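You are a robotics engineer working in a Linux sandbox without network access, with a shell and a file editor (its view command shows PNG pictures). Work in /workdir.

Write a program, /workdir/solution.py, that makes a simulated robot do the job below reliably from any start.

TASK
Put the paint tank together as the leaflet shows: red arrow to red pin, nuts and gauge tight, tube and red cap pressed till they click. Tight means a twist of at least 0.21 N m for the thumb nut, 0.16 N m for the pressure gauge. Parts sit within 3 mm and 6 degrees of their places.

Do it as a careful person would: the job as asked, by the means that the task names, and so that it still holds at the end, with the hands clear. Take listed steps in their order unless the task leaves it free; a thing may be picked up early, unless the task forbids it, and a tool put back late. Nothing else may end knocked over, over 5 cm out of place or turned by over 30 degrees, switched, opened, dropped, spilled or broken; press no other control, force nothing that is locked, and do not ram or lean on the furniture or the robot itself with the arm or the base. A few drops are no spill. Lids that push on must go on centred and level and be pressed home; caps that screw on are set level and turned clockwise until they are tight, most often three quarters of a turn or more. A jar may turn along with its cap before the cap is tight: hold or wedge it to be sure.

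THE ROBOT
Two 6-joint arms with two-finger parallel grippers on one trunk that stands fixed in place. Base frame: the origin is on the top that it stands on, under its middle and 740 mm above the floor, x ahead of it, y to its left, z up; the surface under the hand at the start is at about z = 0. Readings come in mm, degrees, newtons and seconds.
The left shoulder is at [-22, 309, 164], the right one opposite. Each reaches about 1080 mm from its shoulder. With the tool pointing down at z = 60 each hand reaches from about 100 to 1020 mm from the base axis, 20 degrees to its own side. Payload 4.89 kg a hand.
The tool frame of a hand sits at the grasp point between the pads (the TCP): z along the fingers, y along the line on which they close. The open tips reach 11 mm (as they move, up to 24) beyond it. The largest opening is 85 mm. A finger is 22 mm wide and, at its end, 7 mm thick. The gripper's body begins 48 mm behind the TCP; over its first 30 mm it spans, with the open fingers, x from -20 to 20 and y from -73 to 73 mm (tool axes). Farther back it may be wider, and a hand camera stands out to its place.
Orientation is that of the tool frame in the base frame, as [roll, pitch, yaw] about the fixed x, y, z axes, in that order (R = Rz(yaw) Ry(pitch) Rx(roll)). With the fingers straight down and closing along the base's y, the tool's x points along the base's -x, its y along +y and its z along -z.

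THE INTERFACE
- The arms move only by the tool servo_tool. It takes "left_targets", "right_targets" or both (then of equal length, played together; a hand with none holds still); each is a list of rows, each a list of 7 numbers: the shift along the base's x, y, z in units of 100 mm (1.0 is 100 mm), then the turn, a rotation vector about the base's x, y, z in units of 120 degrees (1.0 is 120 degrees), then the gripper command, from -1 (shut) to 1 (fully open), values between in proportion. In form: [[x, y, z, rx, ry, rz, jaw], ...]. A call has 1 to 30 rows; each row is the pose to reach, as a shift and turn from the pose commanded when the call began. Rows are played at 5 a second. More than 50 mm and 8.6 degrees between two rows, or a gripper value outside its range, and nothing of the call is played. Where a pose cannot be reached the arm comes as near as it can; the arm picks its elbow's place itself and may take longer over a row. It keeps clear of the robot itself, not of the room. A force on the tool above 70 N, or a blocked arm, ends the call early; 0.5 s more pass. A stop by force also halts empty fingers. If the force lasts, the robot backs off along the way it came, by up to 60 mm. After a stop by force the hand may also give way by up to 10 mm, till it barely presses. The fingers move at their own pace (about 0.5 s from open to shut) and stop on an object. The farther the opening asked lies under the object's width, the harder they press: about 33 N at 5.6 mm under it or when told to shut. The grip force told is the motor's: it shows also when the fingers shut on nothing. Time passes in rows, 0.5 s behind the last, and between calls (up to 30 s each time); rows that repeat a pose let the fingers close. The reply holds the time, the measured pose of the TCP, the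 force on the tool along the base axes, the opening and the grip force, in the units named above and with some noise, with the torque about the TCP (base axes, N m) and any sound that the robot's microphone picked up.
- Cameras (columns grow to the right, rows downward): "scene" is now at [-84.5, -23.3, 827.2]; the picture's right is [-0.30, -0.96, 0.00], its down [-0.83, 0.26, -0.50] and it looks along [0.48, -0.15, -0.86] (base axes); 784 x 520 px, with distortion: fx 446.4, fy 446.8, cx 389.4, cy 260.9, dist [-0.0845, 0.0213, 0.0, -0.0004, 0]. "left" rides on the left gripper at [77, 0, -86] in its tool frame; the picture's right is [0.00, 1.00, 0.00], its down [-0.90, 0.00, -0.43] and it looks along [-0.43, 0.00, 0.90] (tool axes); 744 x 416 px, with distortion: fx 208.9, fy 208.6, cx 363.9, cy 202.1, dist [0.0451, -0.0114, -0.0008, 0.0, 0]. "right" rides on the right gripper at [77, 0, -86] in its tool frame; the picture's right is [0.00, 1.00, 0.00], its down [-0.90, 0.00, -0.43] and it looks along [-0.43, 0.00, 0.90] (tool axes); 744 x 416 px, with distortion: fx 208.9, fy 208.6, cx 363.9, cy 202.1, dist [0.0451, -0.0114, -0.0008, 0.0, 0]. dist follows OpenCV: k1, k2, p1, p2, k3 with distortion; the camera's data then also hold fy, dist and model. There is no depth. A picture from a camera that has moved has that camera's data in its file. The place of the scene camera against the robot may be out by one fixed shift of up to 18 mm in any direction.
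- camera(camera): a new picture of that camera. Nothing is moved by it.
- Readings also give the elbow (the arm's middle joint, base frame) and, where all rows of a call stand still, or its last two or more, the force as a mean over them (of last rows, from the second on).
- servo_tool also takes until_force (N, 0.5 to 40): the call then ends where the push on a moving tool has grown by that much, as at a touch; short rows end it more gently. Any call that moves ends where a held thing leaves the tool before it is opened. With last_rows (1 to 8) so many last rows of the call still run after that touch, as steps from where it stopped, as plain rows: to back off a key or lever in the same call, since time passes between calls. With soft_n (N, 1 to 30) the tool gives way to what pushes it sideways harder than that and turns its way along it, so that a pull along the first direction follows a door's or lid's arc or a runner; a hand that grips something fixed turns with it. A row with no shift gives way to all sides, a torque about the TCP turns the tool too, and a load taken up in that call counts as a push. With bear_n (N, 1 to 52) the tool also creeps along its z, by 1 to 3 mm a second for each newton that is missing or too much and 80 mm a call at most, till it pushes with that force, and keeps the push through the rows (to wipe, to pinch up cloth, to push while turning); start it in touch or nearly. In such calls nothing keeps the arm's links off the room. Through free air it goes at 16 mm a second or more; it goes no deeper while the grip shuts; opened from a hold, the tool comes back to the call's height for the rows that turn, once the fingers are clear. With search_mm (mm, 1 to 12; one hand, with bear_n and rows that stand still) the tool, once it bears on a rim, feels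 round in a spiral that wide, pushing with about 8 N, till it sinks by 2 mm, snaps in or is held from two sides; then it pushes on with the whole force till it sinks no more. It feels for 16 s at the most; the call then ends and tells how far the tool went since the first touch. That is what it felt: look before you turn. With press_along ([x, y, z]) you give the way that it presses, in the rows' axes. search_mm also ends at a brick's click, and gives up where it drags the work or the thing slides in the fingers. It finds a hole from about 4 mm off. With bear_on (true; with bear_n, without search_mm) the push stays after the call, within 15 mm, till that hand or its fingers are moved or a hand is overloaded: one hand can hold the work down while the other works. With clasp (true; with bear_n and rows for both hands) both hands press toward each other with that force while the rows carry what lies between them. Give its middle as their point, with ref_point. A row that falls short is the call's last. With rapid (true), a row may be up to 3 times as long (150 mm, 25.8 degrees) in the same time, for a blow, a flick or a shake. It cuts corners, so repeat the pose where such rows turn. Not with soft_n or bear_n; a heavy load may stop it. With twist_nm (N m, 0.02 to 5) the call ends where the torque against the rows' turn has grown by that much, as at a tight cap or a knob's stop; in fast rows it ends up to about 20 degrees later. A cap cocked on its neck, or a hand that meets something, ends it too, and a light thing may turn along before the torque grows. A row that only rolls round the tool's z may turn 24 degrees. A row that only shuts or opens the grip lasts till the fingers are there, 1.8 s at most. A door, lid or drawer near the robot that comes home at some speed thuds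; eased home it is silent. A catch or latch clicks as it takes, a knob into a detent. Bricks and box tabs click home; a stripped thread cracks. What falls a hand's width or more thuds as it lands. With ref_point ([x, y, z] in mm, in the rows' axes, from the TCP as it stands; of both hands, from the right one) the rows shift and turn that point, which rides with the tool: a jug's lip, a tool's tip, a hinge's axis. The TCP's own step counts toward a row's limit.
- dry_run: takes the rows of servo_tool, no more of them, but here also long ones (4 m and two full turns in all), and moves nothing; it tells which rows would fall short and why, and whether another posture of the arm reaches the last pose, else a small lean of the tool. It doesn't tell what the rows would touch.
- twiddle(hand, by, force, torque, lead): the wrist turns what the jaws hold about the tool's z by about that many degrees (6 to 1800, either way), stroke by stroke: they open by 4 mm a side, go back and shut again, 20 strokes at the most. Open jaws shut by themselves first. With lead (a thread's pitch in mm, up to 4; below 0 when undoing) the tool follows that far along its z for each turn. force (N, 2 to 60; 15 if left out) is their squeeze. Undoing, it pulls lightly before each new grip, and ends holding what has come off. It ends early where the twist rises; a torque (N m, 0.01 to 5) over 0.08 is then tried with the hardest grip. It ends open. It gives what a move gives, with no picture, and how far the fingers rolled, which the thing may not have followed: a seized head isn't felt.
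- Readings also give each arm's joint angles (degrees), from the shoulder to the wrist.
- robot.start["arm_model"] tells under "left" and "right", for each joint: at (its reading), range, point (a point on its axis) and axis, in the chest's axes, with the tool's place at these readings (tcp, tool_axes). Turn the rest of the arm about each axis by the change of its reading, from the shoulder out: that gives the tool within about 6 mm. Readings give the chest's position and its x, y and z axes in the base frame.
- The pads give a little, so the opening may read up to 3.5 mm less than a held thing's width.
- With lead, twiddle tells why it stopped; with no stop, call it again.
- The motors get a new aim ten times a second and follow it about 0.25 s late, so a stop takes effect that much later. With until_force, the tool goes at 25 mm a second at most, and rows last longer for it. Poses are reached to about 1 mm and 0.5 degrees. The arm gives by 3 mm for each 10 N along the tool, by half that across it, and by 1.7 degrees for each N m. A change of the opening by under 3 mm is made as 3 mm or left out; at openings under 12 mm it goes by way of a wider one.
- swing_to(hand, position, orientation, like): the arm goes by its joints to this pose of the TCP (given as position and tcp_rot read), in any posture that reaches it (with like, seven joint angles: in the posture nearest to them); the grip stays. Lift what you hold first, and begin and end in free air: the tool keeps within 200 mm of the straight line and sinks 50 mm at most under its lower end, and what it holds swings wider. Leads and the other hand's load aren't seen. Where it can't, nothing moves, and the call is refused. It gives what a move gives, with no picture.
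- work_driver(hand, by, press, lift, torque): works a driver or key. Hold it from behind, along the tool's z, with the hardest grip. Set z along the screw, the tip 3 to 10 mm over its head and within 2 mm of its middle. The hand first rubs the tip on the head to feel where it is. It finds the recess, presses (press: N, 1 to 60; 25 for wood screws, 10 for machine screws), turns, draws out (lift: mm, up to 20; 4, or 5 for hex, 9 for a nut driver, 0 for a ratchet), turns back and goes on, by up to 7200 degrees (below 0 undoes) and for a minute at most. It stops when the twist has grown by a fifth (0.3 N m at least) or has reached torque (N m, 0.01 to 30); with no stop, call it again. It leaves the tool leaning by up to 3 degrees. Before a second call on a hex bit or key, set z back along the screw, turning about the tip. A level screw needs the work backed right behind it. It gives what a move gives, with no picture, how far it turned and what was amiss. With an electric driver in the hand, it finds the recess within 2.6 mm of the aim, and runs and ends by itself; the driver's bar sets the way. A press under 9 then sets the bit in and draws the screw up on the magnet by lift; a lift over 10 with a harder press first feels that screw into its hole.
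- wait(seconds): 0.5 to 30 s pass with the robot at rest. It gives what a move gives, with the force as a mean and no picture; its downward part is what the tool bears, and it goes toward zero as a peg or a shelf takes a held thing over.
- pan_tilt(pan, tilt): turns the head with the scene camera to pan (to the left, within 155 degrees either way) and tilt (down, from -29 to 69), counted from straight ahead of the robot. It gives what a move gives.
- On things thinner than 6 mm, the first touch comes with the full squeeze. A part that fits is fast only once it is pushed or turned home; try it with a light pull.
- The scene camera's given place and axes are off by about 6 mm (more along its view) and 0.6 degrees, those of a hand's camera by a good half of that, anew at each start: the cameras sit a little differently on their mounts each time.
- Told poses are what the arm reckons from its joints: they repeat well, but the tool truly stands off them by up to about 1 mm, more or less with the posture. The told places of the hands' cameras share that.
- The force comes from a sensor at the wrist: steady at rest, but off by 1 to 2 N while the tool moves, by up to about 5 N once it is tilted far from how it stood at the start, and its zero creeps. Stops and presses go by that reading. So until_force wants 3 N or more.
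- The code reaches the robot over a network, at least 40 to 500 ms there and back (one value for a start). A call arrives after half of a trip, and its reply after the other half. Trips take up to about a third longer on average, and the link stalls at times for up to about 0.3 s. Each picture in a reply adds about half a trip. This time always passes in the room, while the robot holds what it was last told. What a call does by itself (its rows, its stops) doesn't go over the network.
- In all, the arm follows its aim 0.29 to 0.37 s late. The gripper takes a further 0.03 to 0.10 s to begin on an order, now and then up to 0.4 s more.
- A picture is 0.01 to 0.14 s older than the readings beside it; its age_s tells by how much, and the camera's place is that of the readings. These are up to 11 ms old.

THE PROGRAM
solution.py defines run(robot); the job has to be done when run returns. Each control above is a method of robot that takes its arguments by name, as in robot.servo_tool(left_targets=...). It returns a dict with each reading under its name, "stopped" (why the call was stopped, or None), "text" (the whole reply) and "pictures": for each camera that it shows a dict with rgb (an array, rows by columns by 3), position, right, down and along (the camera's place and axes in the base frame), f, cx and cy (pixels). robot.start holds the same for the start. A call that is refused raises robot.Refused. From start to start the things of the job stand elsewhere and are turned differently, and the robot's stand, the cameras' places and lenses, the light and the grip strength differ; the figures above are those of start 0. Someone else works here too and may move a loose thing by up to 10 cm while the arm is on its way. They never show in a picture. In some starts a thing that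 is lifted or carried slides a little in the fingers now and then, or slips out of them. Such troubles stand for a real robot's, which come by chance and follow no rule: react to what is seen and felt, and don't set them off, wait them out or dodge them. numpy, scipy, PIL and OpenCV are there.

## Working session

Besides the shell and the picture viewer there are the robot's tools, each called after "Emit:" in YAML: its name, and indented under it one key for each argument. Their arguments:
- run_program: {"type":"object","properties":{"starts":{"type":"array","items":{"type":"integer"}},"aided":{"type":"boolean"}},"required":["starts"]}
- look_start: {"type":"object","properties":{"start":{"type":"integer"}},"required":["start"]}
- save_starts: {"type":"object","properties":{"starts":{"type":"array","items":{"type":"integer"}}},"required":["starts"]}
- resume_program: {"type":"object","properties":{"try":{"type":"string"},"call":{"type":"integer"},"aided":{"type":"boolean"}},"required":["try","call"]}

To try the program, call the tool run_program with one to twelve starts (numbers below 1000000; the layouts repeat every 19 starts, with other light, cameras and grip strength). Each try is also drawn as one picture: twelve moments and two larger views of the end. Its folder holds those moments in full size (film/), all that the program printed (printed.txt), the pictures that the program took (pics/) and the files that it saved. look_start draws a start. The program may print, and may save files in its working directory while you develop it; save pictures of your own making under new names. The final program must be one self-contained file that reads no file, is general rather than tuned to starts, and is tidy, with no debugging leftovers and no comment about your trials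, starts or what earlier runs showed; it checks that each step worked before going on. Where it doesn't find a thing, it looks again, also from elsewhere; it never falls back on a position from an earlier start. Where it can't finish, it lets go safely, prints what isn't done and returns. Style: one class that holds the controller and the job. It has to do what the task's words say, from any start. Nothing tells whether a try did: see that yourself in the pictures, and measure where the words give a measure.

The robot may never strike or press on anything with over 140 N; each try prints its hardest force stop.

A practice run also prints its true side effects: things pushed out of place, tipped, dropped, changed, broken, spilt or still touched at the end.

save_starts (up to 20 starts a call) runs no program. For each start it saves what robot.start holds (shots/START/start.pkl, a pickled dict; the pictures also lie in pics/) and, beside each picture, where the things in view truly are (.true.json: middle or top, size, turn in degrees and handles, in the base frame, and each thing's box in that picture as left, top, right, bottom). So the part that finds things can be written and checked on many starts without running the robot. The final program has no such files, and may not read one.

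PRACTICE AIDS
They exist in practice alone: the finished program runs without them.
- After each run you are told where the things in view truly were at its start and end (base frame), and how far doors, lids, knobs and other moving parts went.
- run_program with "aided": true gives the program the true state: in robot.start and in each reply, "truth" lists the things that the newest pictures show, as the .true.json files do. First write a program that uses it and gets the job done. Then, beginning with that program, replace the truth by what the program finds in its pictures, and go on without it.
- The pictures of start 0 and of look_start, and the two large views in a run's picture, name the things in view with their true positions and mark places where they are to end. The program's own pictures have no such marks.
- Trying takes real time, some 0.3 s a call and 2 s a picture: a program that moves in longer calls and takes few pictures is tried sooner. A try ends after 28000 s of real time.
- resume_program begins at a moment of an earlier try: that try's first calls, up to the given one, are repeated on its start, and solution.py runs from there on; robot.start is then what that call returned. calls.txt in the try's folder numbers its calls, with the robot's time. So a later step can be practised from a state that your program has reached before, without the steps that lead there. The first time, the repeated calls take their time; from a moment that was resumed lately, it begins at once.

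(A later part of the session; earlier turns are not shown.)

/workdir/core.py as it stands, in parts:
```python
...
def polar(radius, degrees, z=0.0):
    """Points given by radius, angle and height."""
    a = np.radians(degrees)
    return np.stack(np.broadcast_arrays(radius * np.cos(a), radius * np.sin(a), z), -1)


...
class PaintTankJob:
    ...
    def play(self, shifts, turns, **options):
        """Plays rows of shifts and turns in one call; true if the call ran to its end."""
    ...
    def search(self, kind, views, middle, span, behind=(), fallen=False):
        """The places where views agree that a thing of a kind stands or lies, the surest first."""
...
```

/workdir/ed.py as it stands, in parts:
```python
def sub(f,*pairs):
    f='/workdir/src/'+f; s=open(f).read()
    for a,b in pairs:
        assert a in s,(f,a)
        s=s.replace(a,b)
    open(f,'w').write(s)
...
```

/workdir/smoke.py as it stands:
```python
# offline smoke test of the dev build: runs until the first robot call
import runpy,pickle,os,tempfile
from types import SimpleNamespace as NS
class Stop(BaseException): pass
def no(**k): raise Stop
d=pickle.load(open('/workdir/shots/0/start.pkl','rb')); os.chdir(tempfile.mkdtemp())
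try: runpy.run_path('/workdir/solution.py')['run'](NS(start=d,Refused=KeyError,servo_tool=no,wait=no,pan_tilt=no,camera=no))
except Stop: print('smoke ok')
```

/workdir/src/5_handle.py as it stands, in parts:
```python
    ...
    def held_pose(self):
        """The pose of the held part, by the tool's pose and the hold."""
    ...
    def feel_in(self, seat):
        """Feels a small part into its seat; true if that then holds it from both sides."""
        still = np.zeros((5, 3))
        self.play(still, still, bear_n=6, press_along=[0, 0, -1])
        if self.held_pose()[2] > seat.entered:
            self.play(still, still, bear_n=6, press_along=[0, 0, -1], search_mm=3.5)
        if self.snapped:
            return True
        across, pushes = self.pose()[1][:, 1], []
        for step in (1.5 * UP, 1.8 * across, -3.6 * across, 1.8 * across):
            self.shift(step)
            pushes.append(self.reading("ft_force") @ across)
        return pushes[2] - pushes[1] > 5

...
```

```bash
cd /workdir; cat tl.py; head -30 runs/042_start32/calls.txt | cut -c1-250
```

```text
"""timeline of a plain run: tcp at each picture"""
import json,glob,sys,numpy as np
run=sys.argv[1]; a,b=(int(x) for x in sys.argv[2:4])
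C=[l.split() for l in open(f'runs/{run}/calls.txt')]
cams=[(int(c[0]),float(c[1])) for c in C if c[3]=='camera']
F=sorted(f for f in glob.glob(f'runs/{run}/pics/*.json') if '/000_' not in f)
prev=0
for (n,t),f in zip(cams,F):
    d=json.load(open(f)); r,dn,al=(np.array(d[k]) for k in('right','down','along'))
    x=-0.9*dn-0.43*al; z=-0.43*dn+0.9*al; p=np.array(d['position'])-77*x+86*z
    if a<=n<=b and not(p[2]>250 and len(sys.argv)>4): print(f[-14:-11],'call',n,'t',t,p.round().astype(int),'lean %.0f'%np.degrees(np.arccos(-z[2]/np.linalg.norm(z))),' '.join('%s%.1f'%(c[3][0],float(c[1])-float(C[int(c[0])-2][1])) for c in C[prev:n-2]))
    prev=n
1 4.3 s servo_tool
2 5.4 s servo_tool
3 7.5 s servo_tool
4 8.8 s wait
5 9.1 s camera
6 11.3 s servo_tool
7 12.5 s wait
8 12.8 s camera
9 16.4 s servo_tool
10 17.7 s wait
11 18.0 s camera
12 21.5 s servo_tool
13 22.8 s wait
14 23.1 s camera
15 28.5 s servo_tool
16 33.6 s servo_tool
17 35.3 s servo_tool
18 36.6 s wait
19 36.8 s camera
20 39.0 s servo_tool
21 40.3 s wait
22 40.6 s camera
23 44.1 s servo_tool
24 45.4 s wait
25 45.7 s camera
26 49.3 s servo_tool
27 50.6 s wait
28 50.9 s camera
29 73.8 s servo_tool
30 78.4 s servo_tool
```

```bash
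cd /workdir && sed -n 84,135p runs/042_start32/log.txt | cut -c1-300 | sed 's/  */ /g'; echo; cat > t_search.py <<'E'
import glob,re
for f in sorted(glob.glob('runs/0[234]*/log.txt')):
    L=open(f).read().split('\n')
    for i,l in enumerate(L):
        if 'first touch' in l:
            m=re.search(r'call (\d+) servo_tool ([\d.]+) (\[.*?\]) F (\[.*?\]) w ([\d.]+) (.*)',l)
            calls=[c.split() for c in open(f.replace('log.txt','calls.txt'))]
            n=int(m.group(1)); dur=float(m.group(2))-float(calls[n-2][1]) if n-2<len(calls) else -1
            prev=[x for x in L[max(0,i-4):i] if 'TOUCH' in x]
            pz=re.search(r'servo_tool [\d.]+ (\[.*?\])',prev[-1]).group(1) if prev else ''
            print(f[5:-8],n,'%.1f'%dur,'w',m.group(5),pz,m.group(3),m.group(4),m.group(6).replace('the right tool went since the first touch','went')[:140])
E
python t_search.py | awk '$3>12' | cut -c1-260; python t_search.py | wc -l
```

```text
insert [(79.0, 45.0)] call 131 t 261
 call 133 servo_tool 264.4 [291.3, -368.3, 168.3] F [1.3, -0.9, 0.0] w 27.6 ['stopped in row 5 (right hand): TOUCH']
 call 135 servo_tool 284.2 [286.5, -373.3, 160.0] F [4.8, 12.0, 11.5] w 26.8 ['the right tool went since the first touch: [-4.0, -4.7, -1.5]']
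 felt True 0 z 132.1
 foot [ 285.8 -374.2 132.1 -108.9 0.4 0.2] [3.3 7.2 6.9]
run_down ['nut'] call 141 t 292
inspect ['nut', 27.5, 44] call 141 t 292
 view 33 call 144 ['<lambda>', 'inspect'] [('b nut', [287.0, -375.0], 133.0, -90.0, 0), (' tank', [328.0, -307.0], 0.0, -76.0, 0)]
 locate cover False [ 349.8 -316. 120. ] 176.2
 view 34 call 147 ['<lambda>', 'inspect'] [('b nut', [287.0, -375.0], 133.0, -90.0, 0), (' tank', [328.0, -307.0], 0.0, -76.0, 0)]
 locate cover False [ 349.8 -316. 120. ] 176.2
 view 35 call 150 ['<lambda>', 'inspect'] [('b nut', [287.0, -375.0], 133.0, -90.0, 0), (' tank', [328.0, -307.0], 0.0, -76.0, 0)]
 locate cover False [ 349.8 -316. 120. ] 176.2
 !! inspect Setback('the nut is not to be seen in its seat')
 !! run_down Setback('the nut is not to be seen in its seat')
recover [1] call 150 t 302
 view 36 call 156 ['looks', 'look_from'] [(' tank', [328.0, -307.0], 0.0, -76.0, 0)]
 view 37 call 159 ['looks', 'look_from'] [(' tank', [328.0, -307.0], 0.0, -76.0, 0)]
 view 38 call 162 ['looks', 'look_from'] [(' tank', [328.0, -307.0], 0.0, -76.0, 0)]
 view 39 call 165 ['looks', 'look_from'] [(' tank', [328.0, -307.0], 0.0, -76.0, 0)]
 view 40 call 170 ['looks', 'look_from'] [(' tank', [328.0, -307.0], 0.0, -76.0, 0)]
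 view 41 call 173 ['looks', 'look_from'] [(' tank', [328.0, -307.0], 0.0, -76.0, 0)]
 view 42 call 176 ['looks', 'look_from'] [(' tank', [328.0, -307.0], 0.0, -76.0, 0)]
 view 43 call 179 ['looks', 'look_from'] [(' tank', [328.0, -307.0], 0.0, -76.0, 0)]
take_stock [] call 179 t 353
 [('tank', 327, -306), ('liner', 327, -306), ('gasket', 327, -306), ('cover', 327, -306), ('nut', 286, -374), ('tube', 404, -664), ('gauge', 338, -685), ('nut', 191, -410), ('nut', 76, -105), ('nut', 200, -187), ('cap', 111, -613), ('block', 370, -674)]
run_down ['nut'] call 179 t 353
inspect ['nut', 27.5, 44] call 179 t 353
 view 44 call 182 ['<lambda>', 'inspect'] [('b nut', [287.0, -375.0], 133.0, -90.0, 0), (' tank', [328.0, -307.0], 0.0, -76.0, 0)]
 locate cover True [ 327.4 -306.4 120. ] -166.6
 inspect [ 287.9 -373.9 130.4 -166.6 0. 0. ] off [ 1.9 -0.2]
pick ['nut', (79.0, 225.0)] call 182 t 367
 view 45 call 186 ['pick', 'grasp'] [('b nut', [201.0, -188.0], 0.0, -179.0, 0), (' tank', [328.0, -307.0], 0.0, -76.0, 0)]
 locate nut True [ 200.3 -187.7 0. ] 0.0
 view 46 call 191 ['install', 'pick'] [('b nut', [201.0, -188.0], 0.0, -179.0, 0), (' tank', [328.0, -307.0], 0.0, -76.0, 0)]
 regard [ 200.5 -188.2 -0. ] -> [ 0.3 0.1 -0. 0. 0. 0. ]
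 hold lean -0 w 28.0 [ 29.2 -25.1 151.4 126.3 89.9 8. ]
 view 47 call 195 ['bring', 'sight_tank'] [('b nut', [374.0, -300.0], 275.0, 169.0, 0), (' tank', [328.0, -307.0], 0.0, -76.0, 0)]
 locate cover True [ 327.1 -306.7 120. ] -166.4
insert [(79.0, 225.0)] call 196 t 390
 call 198 servo_tool 394.4 [368.2, -239.4, 161.1] F [0.8, 0.8, 0.5] w 28.0 ['stopped in row 8 (right hand): TOUCH']
 felt True 0 z 133.2
 foot [ 368.7 -239.4 133.2 -81.5 0. -0.1] [2.6 3.7 0.3]
run_down ['nut'] call 205 t 403
inspect ['nut', 27.5, 44] call 205 t 403
 view 48 call 208 ['<lambda>', 'inspect'] [('b nut', [369.0, -239.0], 133.0, 169.0, 0), (' tank', [328.0, -307.0], 0.0, -76.0, 0)]
 locate cover True [ 327. -306.7 120. ] -166.3
 inspect [ 369.1 -239. 131.9 -166.3 0. 0. ] off [1.1 0.2]
pick ['nut', (79.0, 135.0)] call 208 t 406
 view 49 call 212 ['pick', 'grasp'] [('b nut', [77.0, -106.0], 0.0, 167.0, 0), (' tank', [328.0, -307.0], 0.0, -76.0, 0)]
 locate nut True [ 75.8 -105.7 0. ] 0.0
 view 50 call 217 ['install', 'pick'] [('b nut', [76.0, -106.0], 0.0, 167.0, 0), (' tank', [328.0, -307.0], 0.0, -76.0, 0)]

020_start5 313 18.2 w 41.5 [334.0, -394.5, 188.0] [330.6, -399.4, 182.9] [-2.3, 2.0, 3.4] ['went: [-2.9, -5.2, -1.7]']
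022_start32 174 18.1 w 28.0 [383.5, -400.2, 168.1] [385.1, -404.1, 160.9] [-0.9, -7.9, 3.2] ['went: [1.1, -3.5, -0.4]']
022_start33 221 18.1 w 42.1 [333.2, -392.8, 186.2] [336.0, -393.7, 181.8] [1.2, -2.3, 6.8] ['went: [2.4, -0.7, -0.1]']
023_start20 164 18.3 w 28.1 [272.3, -201.5, 167.7] [270.4, -202.6, 161.1] [2.7, 10.8, 8.5] ['went: [-1.7, -1.2, -0.4]']
023_start20 234 18.1 w 27.7 [270.5, -92.8, 168.2] [266.9, -94.5, 161.5] [-1.3, 7.9, 4.2] ['went: [-3.6, -1.4, -0.2]']
023_start25 126 18.2 w 26.4 [275.3, -502.4, 167.8] [270.8, -503.4, 160.8] [-5.9, -9.9, -0.4] ['went: [-3.8, -0.5, -0.5]']
029_start43 135 18.7 w 27.7 [271.3, -400.3, 168.4] [269.6, -399.8, 160.6] [4.0, -3.8, 7.7] ['went: [-1.8, 0.6, -0.3]']
032_start55 578 17.1 w 41.2 [338.3, -205.0, 180.5] [336.4, -204.1, 180.5] [1.3, -1.7, 8.6] ['went: [-1.7, 1.6, -0.1]']
032_start55 587 17.2 w 41.2 [340.1, -204.0, 180.5] [338.0, -202.1, 180.6] [1.5, -2.3, 5.4] ['went: [-1.9, 1.9, 0.0]']
042_start32 135 17.9 w 26.8 [291.3, -368.3, 168.3] [286.5, -373.3, 160.0] [4.8, 12.0, 11.5] ['went: [-4.0, -4.7, -1.5]']
042_start51 197 18.7 w 28.0 [400.2, -378.7, 168.3] [403.1, -380.2, 160.4] [-3.3, 2.0, 5.3] ['went: [2.9, -1.8, -1.5]']
127
```

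```bash
cd /workdir && python t_search.py | awk '$3<=12' | grep -E "^0(29|3|4)" | sed -E 's/\[-?[0-9.]+, -?[0-9.]+, ([0-9.]+)\] \[-?[0-9.]+, -?[0-9.]+, ([0-9.]+)\]/\1 \2/' | cut -c1-200
```

```text
029_start39 219 3.8 w 27.7 169.5 162.0 [-0.6, -0.1, 1.4] ['went: [0.4, -2.1, -7.6]', 'stopped in row 5 (right hand): it sank and bears again, or is held from two sides']
029_start41 172 4.8 w 26.9 168.0 161.1 [0.5, -0.7, 1.1] ['went: [-0.1, 0.0, 0.0]', 'stopped in row 5 (right hand): it sank and bears again, or is held from two sides']
029_start41 225 4.8 w 27.3 168.4 160.7 [-0.3, 0.3, 1.1] ['went: [-2.1, -1.3, -7.6]', 'stopped in row 5 (right hand): it sank and bears again, or is held from two sides']
029_start42 178 4.2 w 27.7 168.1 160.6 [0.1, -0.5, 0.6] ['went: [0.2, -1.3, -7.6]', 'stopped in row 5 (right hand): it sank and bears again, or is held from two sides']
029_start42 295 2.9 w 27.7 187.6 177.3 [0.3, 0.5, 1.4] ['went: [0.0, -0.7, -8.9]', 'stopped in row 5 (right hand): it sank and bears again, or is held from two sides']
029_start43 162 4.4 w 26.9 169.0 161.4 [0.3, -0.6, 0.2] ['went: [1.7, -0.4, -7.5]', 'stopped in row 5 (right hand): it sank and bears again, or is held from two sides']
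029_start43 189 3.8 w 27.7 168.4 160.8 [0.7, -0.1, 0.9] ['went: [1.0, -0.9, -7.6]', 'stopped in row 5 (right hand): it sank and bears again, or is held from two sides']
029_start43 242 4.7 w 41.7 187.6 181.8 [0.2, 1.4, 0.8] ['went: [1.0, -1.5, -5.5]', 'stopped in row 5 (right hand): it sank and bears again, or is held from two sides']
031_start44 177 4.1 w 27.9 168.6 161.3 [1.7, 1.3, 1.3] ['went: [0.0, 0.1, 0.0]', 'stopped in row 5 (right hand): it sank and bears again, or is held from two sides']
031_start44 256 3.3 w 27.3 168.7 160.9 [1.5, -0.3, 0.8] ['went: [-1.5, 1.5, -7.5]', 'stopped in row 5 (right hand): it sank and bears again, or is held from two sides']
031_start47 178 2.8 w 26.3 171.7 171.7 [0.5, 2.7, -0.1] ['went: [-0.1, 0.0, 0.0]', 'stopped in row 5 (right hand): it sank and bears again, or is held from two sides']
031_start47 388 5.8 w 27.7 166.6 159.3 [0.1, 0.8, 0.9] ['went: [0.2, 0.0, -0.2]', 'stopped in row 5 (right hand): it sank and bears again, or is held from two sides']
032_start48 180 4.2 w 26.9 166.4 166.3 [0.5, 0.2, -0.3] ['went: [1.1, 0.4, 0.3]', 'stopped in row 5 (right hand): it sank and bears again, or is held from two sides']
032_start48 268 3.8 w 26.9 168.9 161.5 [1.2, 0.8, 0.5] ['went: [0.9, -0.1, -7.5]', 'stopped in row 5 (right hand): it sank and bears again, or is held from two sides']
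032_start48 342 4.0 w 28.1 167.7 160.0 [0.4, -0.6, 1.5] ['went: [1.3, -0.4, -7.5]', 'stopped in row 5 (right hand): it sank and bears again, or is held from two sides']
032_start48 424 4.7 w 28.1 163.6 156.4 [2.6, -0.5, -0.1] ['went: [1.5, -1.6, -7.3]', 'stopped in row 5 (right hand): it sank and bears again, or is held from two sides']
032_start52 179 4.2 w 28.1 169.1 161.8 [0.0, -0.3, 0.1] ['went: [0.4, -2.4, -7.5]', 'stopped in row 5 (right hand): it sank and bears again, or is held from two sides']
032_start52 260 4.8 w 28.1 161.0 153.9 [-2.2, -2.2, -1.3] ['went: [-0.9, -1.9, -7.1]', 'stopped in row 5 (right hand): it sank and bears again, or is held from two sides']
032_start52 287 4.7 w 26.9 162.6 155.5 [-4.3, -1.9, -1.7] ['went: [0.3, -2.5, -7.0]', 'stopped in row 5 (right hand): it sank and bears again, or is held from two sides']
032_start55 179 5.6 w 28.1 168.8 161.4 [0.3, 0.8, 1.0] ['went: [-2.5, 0.8, -7.4]', 'stopped in row 5 (right hand): it sank and bears again, or is held from two sides']
032_start55 430 5.1 w 27.5 168.5 161.4 [-0.3, -1.2, 0.5] ['went: [-0.2, 0.0, -0.1]', 'stopped in row 5 (right hand): it sank and bears again, or is held from two sides']
032_start55 596 9.4 w 41.2 180.4 174.8 [2.2, -0.2, 1.4] ['went: [-0.8, 4.4, -5.7]', 'stopped in row 5 (right hand): it sank and bears again, or is held from two sides']
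034_start70 192 3.3 w 28.0 168.1 160.4 [-0.3, 0.4, 0.3] ['went: [0.5, 0.8, -7.5]', 'stopped in row 5 (right hand): it sank and bears again, or is held from two sides']
034_start70 265 6.5 w 26.2 165.1 157.5 [2.7, -3.1, -1.2] ['went: [3.1, -0.5, -7.6]', 'stopped in row 5 (right hand): it sank and bears again, or is held from two sides']
037_start72 208 3.3 w 27.3 168.9 162.1 [0.4, 0.0, -0.3] ['went: [-0.1, 0.9, -6.8]', 'stopped in row 5 (right hand): it sank and bears again, or is held from two sides']
037_start72 243 5.0 w 27.5 168.6 160.9 [0.2, 0.0, -1.1] ['went: [0.9, 2.2, -7.5]', 'stopped in row 5 (right hand): it sank and bears again, or is held from two sides']
037_start72 290 4.4 w 27.5 164.9 157.5 [1.0, 1.8, -2.7] ['went: [-0.2, 0.2, -0.3]', 'stopped in row 5 (right hand): it sank and bears again, or is held from two sides']
039_start21 264 5.4 w 27.5 168.2 160.8 [1.0, -0.9, 0.6] ['went: [-3.2, 0.2, -7.5]', 'stopped in row 5 (right hand): it sank and bears again, or is held from two sides']
039_start21 291 3.3 w 27.2 168.0 160.8 [0.3, -0.7, 1.2] ['went: [-0.3, 0.1, -6.8]', 'stopped in row 5 (right hand): it sank and bears again, or is held from two sides']
039_start21 319 7.2 w 26.4 168.6 161.1 [0.4, -0.7, 0.9] ['went: [-2.2, 0.1, -7.6]', 'stopped in row 5 (right hand): it sank and bears again, or is held from two sides']
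039_start21 348 5.2 w 28.1 168.1 160.4 [0.4, -1.1, 0.8] ['went: [-3.2, -0.4, -7.5]', 'stopped in row 5 (right hand): it sank and bears again, or is held from two sides']
039_start21 437 5.0 w 27.2 188.5 178.3 [-0.5, -1.5, 2.2] ['went: [-2.4, -0.7, -10.3]', 'stopped in row 5 (right hand): it sank and bears again, or is held from two sides']
039_start22 299 4.5 w 26.9 168.3 160.8 [-0.4, 1.3, 1.6] ['went: [-2.3, -0.4, -7.5]', 'stopped in row 5 (right hand): it sank and bears again, or is held from two sides']
039_start22 326 4.4 w 26.9 168.3 160.6 [0.2, 0.8, 0.8] ['went: [-2.5, 0.4, -7.6]', 'stopped in row 5 (right hand): it sank and bears again, or is held from two sides']
039_start22 353 5.0 w 26.2 164.9 157.4 [0.0, 0.3, 1.1] ['went: [-2.8, -0.8, -7.6]', 'stopped in row 5 (right hand): it sank and bears again, or is held from two sides']
039_start22 381 8.0 w 27.3 168.5 161.4 [-0.2, -0.1, 1.3] ['went: [-3.9, -0.8, -7.5]', 'stopped in row 5 (right hand): it sank and bears again, or is held from two sides']
039_start70 448 4.2 w 27.6 166.1 158.5 [-2.6, 2.4, 0.3] ['went: [0.1, 1.8, -7.5]', 'stopped in row 5 (right hand): it sank and bears again, or is held from two sides']
039_start70 536 3.5 w 27.6 183.8 173.1 [-0.4, 0.0, 1.7] ['went: [0.7, 0.7, -9.5]', 'stopped in row 5 (right hand): it sank and bears again, or is held from two sides']
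039_start72 436 3.7 w 27.9 169.1 161.6 [-0.8, -0.8, -0.7] ['went: [0.7, 1.6, -7.5]', 'stopped in row 5 (right hand): it sank and bears again, or is held from two sides']
039_start72 490 3.7 w 27.5 168.5 160.6 [-0.8, -1.2, -0.4] ['went: [1.8, -0.1, -7.5]', 'stopped in row 5 (right hand): it sank and bears again, or is held from two sides']
039_start72 530 4.3 w 27.3 164.7 157.4 [2.0, 1.8, -3.2] ['went: [-1.7, 0.1, -7.5]', 'stopped in row 5 (right hand): it sank and bears again, or is held from two sides']
042_start51 224 8.3 w 26.8 167.3 160.0 [-0.8, 0.6, 1.7] ['went: [-1.2, 0.0, -0.2]', 'stopped in row 5 (right hand): it sank and bears again, or is held from two sides']
```

```bash
cd /workdir && cp -r src src_ctx10 && python - <<'E'
from ed import sub
sub('src/5_handle.py',('''        """Feels a small part into its seat; true if that then holds it from both sides."""
        still = np.zeros((5, 3))
        self.play(still, still, bear_n=6, press_along=[0, 0, -1])
        if self.held_pose()[2] > seat.entered:
            self.play(still, still, bear_n=6, press_along=[0, 0, -1], search_mm=3.5)
''','''        """Feels a small part into its seat; true if that then holds it from both sides.

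        A wide search drags the tank if the part is on the brink, so it is stirred a little first.
        """
        rows, still = np.arange(15), np.zeros((15, 3))
        self.play(polar(0.8 * (rows < 9), 60 * rows), still, bear_n=8, press_along=[0, 0, -1])
        if self.held_pose()[2] > seat.entered:
            self.play(still[:5], still[:5], bear_n=6, press_along=[0, 0, -1], search_mm=3.5)
'''))
E
./mk.sh tail_quick.py && python smoke.py; awk 'length>100' src/*.py
```

```text
smoke okTraceback (most recent call last):
  File "<stdin>", line 2, in <module>
  File "/workdir/ed.py", line 2, in sub
    f='/workdir/src/'+f; s=open(f).read()
                           ~~~~^^^
FileNotFoundError: [Errno 2] No such file or directory: '/workdir/src/src/5_handle.py'
```

```bash
cd /workdir && python - <<'E'
from ed import sub
sub('5_handle.py',('''        """Feels a small part into its seat; true if that then holds it from both sides."""
        still = np.zeros((5, 3))
        self.play(still, still, bear_n=6, press_along=[0, 0, -1])
        if self.held_pose()[2] > seat.entered:
            self.play(still, still, bear_n=6, press_along=[0, 0, -1], search_mm=3.5)
''','''        """Feels a small part into its seat; true if that then holds it from both sides.

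        A wide search drags the tank if the part is on the brink, so it is stirred a little first.
        """
        rows, still = np.arange(15), np.zeros((15, 3))
        self.play(polar(0.8 * (rows < 9), 60 * rows), still, bear_n=8, press_along=[0, 0, -1])
        if self.held_pose()[2] > seat.entered:
            self.play(still[:5], still[:5], bear_n=6, press_along=[0, 0, -1], search_mm=3.5)
'''))
E
./mk.sh tail_quick.py && python smoke.py; awk 'length>100' src/*.py; grep -n "stirred" solution.py
```

```text
smoke ok
1396:        A wide search drags the tank if the part is on the brink, so it is stirred a little first.
```

Emit:
run_program:
  starts: [32,21,22,43]
  aided: true

```text
start 32: the program ran to its end; ended at 579 s after 318 calls; force stops 0; side effects: none; picture: runs/043_start32/film.png
truly, at the start (base frame, mm): tank liner middle [447.0, -539.0, 51.0], turned -89.0 degrees; rubber gasket middle [287.0, -530.0, 4.0], turned -95.0 degrees; tank cover middle [425.0, -128.0, 20.0], turned -91.0 degrees; thumb nut middle [201.0, -188.0, 8.0], turned -179.0 degrees; thumb nut middle [77.0, -106.0, 8.0], turned 167.0 degrees; thumb nut middle [192.0, -411.0, 8.0], turned -142.0 degrees; thumb nut middle [257.0, -106.0, 8.0], turned -26.0 degrees; pressure gauge middle [338.0, -686.0, 49.0], turned -71.0 degrees; pickup tube middle [404.0, -664.0, 77.0], turned -71.0 degrees; regulator cap middle [111.0, -614.0, 10.0], turned -97.0 degrees; red scrap tray middle [378.0, 85.0, 14.0], turned -90.0 degrees; leaflet middle [645.0, -388.0, 133.0], turned -89.0 degrees; fitting block middle [371.0, -675.0, 20.0], turned -71.0 degrees; paint tank middle [328.0, -345.0, 71.0], turned -90.0 degrees; mangled spike middle [438.0, 260.0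, 46.0], turned -90.0 degrees; mangled spike middle [258.0, 260.0, 46.0], turned -90.0 degrees
truly, at the end (base frame, mm): tank liner middle [350.0, -315.0, 63.0], turned -56.0 degrees; rubber gasket middle [350.0, -315.0, 116.0], turned 13.0 degrees; tank cover middle [351.0, -316.0, 140.0], turned -95.0 degrees; thumb nut middle [411.0, -265.0, 141.0], turned 155.0 degrees; thumb nut middle [402.0, -377.0, 141.0], turned 74.0 degrees; thumb nut middle [299.0, -256.0, 141.0], turned -109.0 degrees; thumb nut middle [290.0, -367.0, 141.0], turned -88.0 degrees; pressure gauge middle [346.0, -363.0, 161.0], turned 9.0 degrees; pickup tube middle [350.0, -316.0, 97.0], turned 47.0 degrees; regulator cap middle [355.0, -269.0, 158.0], turned -84.0 degrees; short shutter middle [348.0, 400.0, 67.0], turned -90.0 degrees; paint tank middle [350.0, -316.0, 71.0], turned -95.0 degrees; mangled spike middle [438.0, 260.0, 46.0], turned -90.0 degrees; leaflet middle [642.0, 400.0, 133.0], turned -90.0 degrees; mangled spike middle [258.0, 260.0, 46.0], turned -90.0 degrees

start 21: the program ran to its end; ended at 686 s after 350 calls; force stops 0; side effects: none; picture: runs/043_start21/film.png
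truly, at the start (base frame, mm): tank liner middle [455.0, -434.0, 51.0], turned -105.0 degrees; rubber gasket middle [303.0, -440.0, 4.0], turned -90.0 degrees; tank cover middle [415.0, -34.0, 20.0], turned -84.0 degrees; thumb nut middle [468.0, -225.0, 8.0], turned 163.0 degrees; thumb nut middle [499.0, -174.0, 8.0], turned -35.0 degrees; thumb nut middle [265.0, -3.0, 8.0], turned -1.0 degrees; thumb nut middle [451.0, -171.0, 8.0], turned 81.0 degrees; pressure gauge middle [407.0, -571.0, 49.0], turned -84.0 degrees; pickup tube middle [476.0, -563.0, 77.0], turned -84.0 degrees; regulator cap middle [152.0, -312.0, 10.0], turned -110.0 degrees; fitting block middle [442.0, -567.0, 20.0], turned -84.0 degrees; paint tank middle [328.0, -245.0, 71.0], turned -90.0 degrees; leaflet middle [649.0, -316.0, 133.0], turned -91.0 degrees; red scrap tray middle [378.0, 185.0, 14.0], turned -90.0 degrees
truly, at the end (base frame, mm): tank liner middle [328.0, -245.0, 63.0], turned -71.0 degrees; rubber gasket middle [331.0, -245.0, 116.0], turned -67.0 degrees; tank cover middle [331.0, -245.0, 140.0], turned -90.0 degrees; thumb nut middle [385.0, -301.0, 141.0], turned -6.0 degrees; thumb nut middle [385.0, -189.0, 141.0], turned 5.0 degrees; thumb nut middle [274.0, -301.0, 141.0], turned -51.0 degrees; thumb nut middle [273.0, -190.0, 141.0], turned -123.0 degrees; pressure gauge middle [331.0, -292.0, 161.0], turned -39.0 degrees; pickup tube middle [331.0, -245.0, 97.0], turned -68.0 degrees; regulator cap middle [330.0, -198.0, 158.0], turned -144.0 degrees; short shutter middle [348.0, 500.0, 67.0], turned -90.0 degrees; mangled spike middle [438.0, 360.0, 46.0], turned -90.0 degrees; paint tank middle [329.0, -245.0, 71.0], turned -90.0 degrees; mangled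 spike middle [258.0, 360.0, 46.0], turned -90.0 degrees; leaflet middle [649.0, -316.0, 133.0], turned -91.0 degrees; leaflet middle [642.0, 500.0, 133.0], turned -90.0 degrees
setback: the gasket is not where it was

start 22: the program ran to its end; ended at 1076 s after 527 calls; force stops 0; side effects: none; picture: runs/043_start22/film.png
truly, at the start (base frame, mm): tank liner middle [460.0, -329.0, 51.0], turned -91.0 degrees; rubber gasket middle [275.0, -350.0, 4.0], turned 105.0 degrees; tank cover middle [433.0, 75.0, 20.0], turned -90.0 degrees; thumb nut middle [291.0, 131.0, 8.0], turned -131.0 degrees; thumb nut middle [181.0, -64.0, 8.0], turned 135.0 degrees; thumb nut middle [474.0, -104.0, 8.0], turned 87.0 degrees; thumb nut middle [197.0, 23.0, 8.0], turned -8.0 degrees; pressure gauge middle [492.0, -443.0, 49.0], turned -117.0 degrees; pickup tube middle [555.0, -475.0, 77.0], turned -117.0 degrees; regulator cap middle [147.0, -118.0, 10.0], turned -9.0 degrees; paint tank middle [328.0, -145.0, 71.0], turned -90.0 degrees; leaflet middle [644.0, -171.0, 133.0], turned -88.0 degrees; fitting block middle [523.0, -459.0, 20.0], turned -117.0 degrees
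truly, at the end (base frame, mm): tank liner middle [328.0, -145.0, 63.0], turned -73.0 degrees; rubber gasket middle [328.0, -145.0, 116.0], turned 49.0 degrees; tank cover middle [330.0, -145.0, 140.0], turned -90.0 degrees; thumb nut middle [272.0, -201.0, 141.0], turned 178.0 degrees; thumb nut middle [272.0, -89.0, 141.0], turned 179.0 degrees; thumb nut middle [384.0, -201.0, 141.0], turned -129.0 degrees; thumb nut middle [384.0, -89.0, 141.0], turned -78.0 degrees; pressure gauge middle [330.0, -192.0, 161.0], turned -152.0 degrees; pickup tube middle [330.0, -145.0, 97.0], turned -97.0 degrees; regulator cap middle [330.0, -98.0, 158.0], turned -19.0 degrees; mangled spike middle [438.0, 460.0, 46.0], turned -90.0 degrees; mangled spike middle [258.0, 460.0, 46.0], turned -90.0 degrees; short shutter middle [348.0, 600.0, 67.0], turned -90.0 degrees; paint tank middle [328.0, -145.0, 71.0], turned -90.0 degrees
setback: the fingers missed the liner
setback: the nut has left the fingers
setback: the nut has left the fingers
setback: the nut has left the fingers

start 43: the program ran to its end; ended at 614 s after 353 calls; force stops 0; side effects: none; picture: runs/043_start43/film.png
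truly, at the start (base frame, mm): tank liner middle [444.0, -519.0, 51.0], turned -103.0 degrees; rubber gasket middle [103.0, -569.0, 4.0], turned -169.0 degrees; tank cover middle [424.0, -117.0, 20.0], turned -98.0 degrees; thumb nut middle [148.0, -133.0, 8.0], turned 166.0 degrees; thumb nut middle [230.0, 60.0, 8.0], turned -87.0 degrees; thumb nut middle [280.0, -130.0, 8.0], turned -26.0 degrees; thumb nut middle [469.0, -306.0, 8.0], turned -168.0 degrees; pressure gauge middle [354.0, -637.0, 49.0], turned -96.0 degrees; pickup tube middle [424.0, -645.0, 77.0], turned -96.0 degrees; regulator cap middle [606.0, -640.0, 10.0], turned 177.0 degrees; leaflet middle [642.0, -345.0, 133.0], turned -90.0 degrees; fitting block middle [389.0, -641.0, 20.0], turned -96.0 degrees; paint tank middle [328.0, -345.0, 71.0], turned -90.0 degrees; red scrap tray middle [378.0, 85.0, 14.0], turned -90.0 degrees; mangled spike middle [438.0, 260.0, 46.0], turned -90.0 degrees; mangled spike middle [258.0, 260.0, 46.0], turned -90.0 degrees
truly, at the end (base frame, mm): tank liner middle [326.0, -344.0, 63.0], turned -79.0 degrees; rubber gasket middle [328.0, -344.0, 116.0], turned 95.0 degrees; tank cover middle [326.0, -344.0, 140.0], turned -90.0 degrees; thumb nut middle [382.0, -400.0, 141.0], turned 95.0 degrees; thumb nut middle [383.0, -288.0, 141.0], turned -144.0 degrees; thumb nut middle [271.0, -400.0, 141.0], turned -93.0 degrees; thumb nut middle [271.0, -288.0, 141.0], turned -37.0 degrees; pressure gauge middle [325.0, -391.0, 161.0], turned 153.0 degrees; pickup tube middle [326.0, -344.0, 97.0], turned -62.0 degrees; regulator cap middle [326.0, -297.0, 158.0], turned -174.0 degrees; short shutter middle [348.0, 400.0, 67.0], turned -90.0 degrees;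 paint tank middle [327.0, -344.0, 71.0], turned -90.0 degrees; mangled spike middle [438.0, 260.0, 46.0], turned -90.0 degrees; leaflet middle [642.0, 400.0, 133.0], turned -90.0 degrees; mangled spike middle [258.0, 260.0, 46.0], turned -90.0 degrees; leaflet middle [642.0, -345.0, 133.0], turned -90.0 degrees
```

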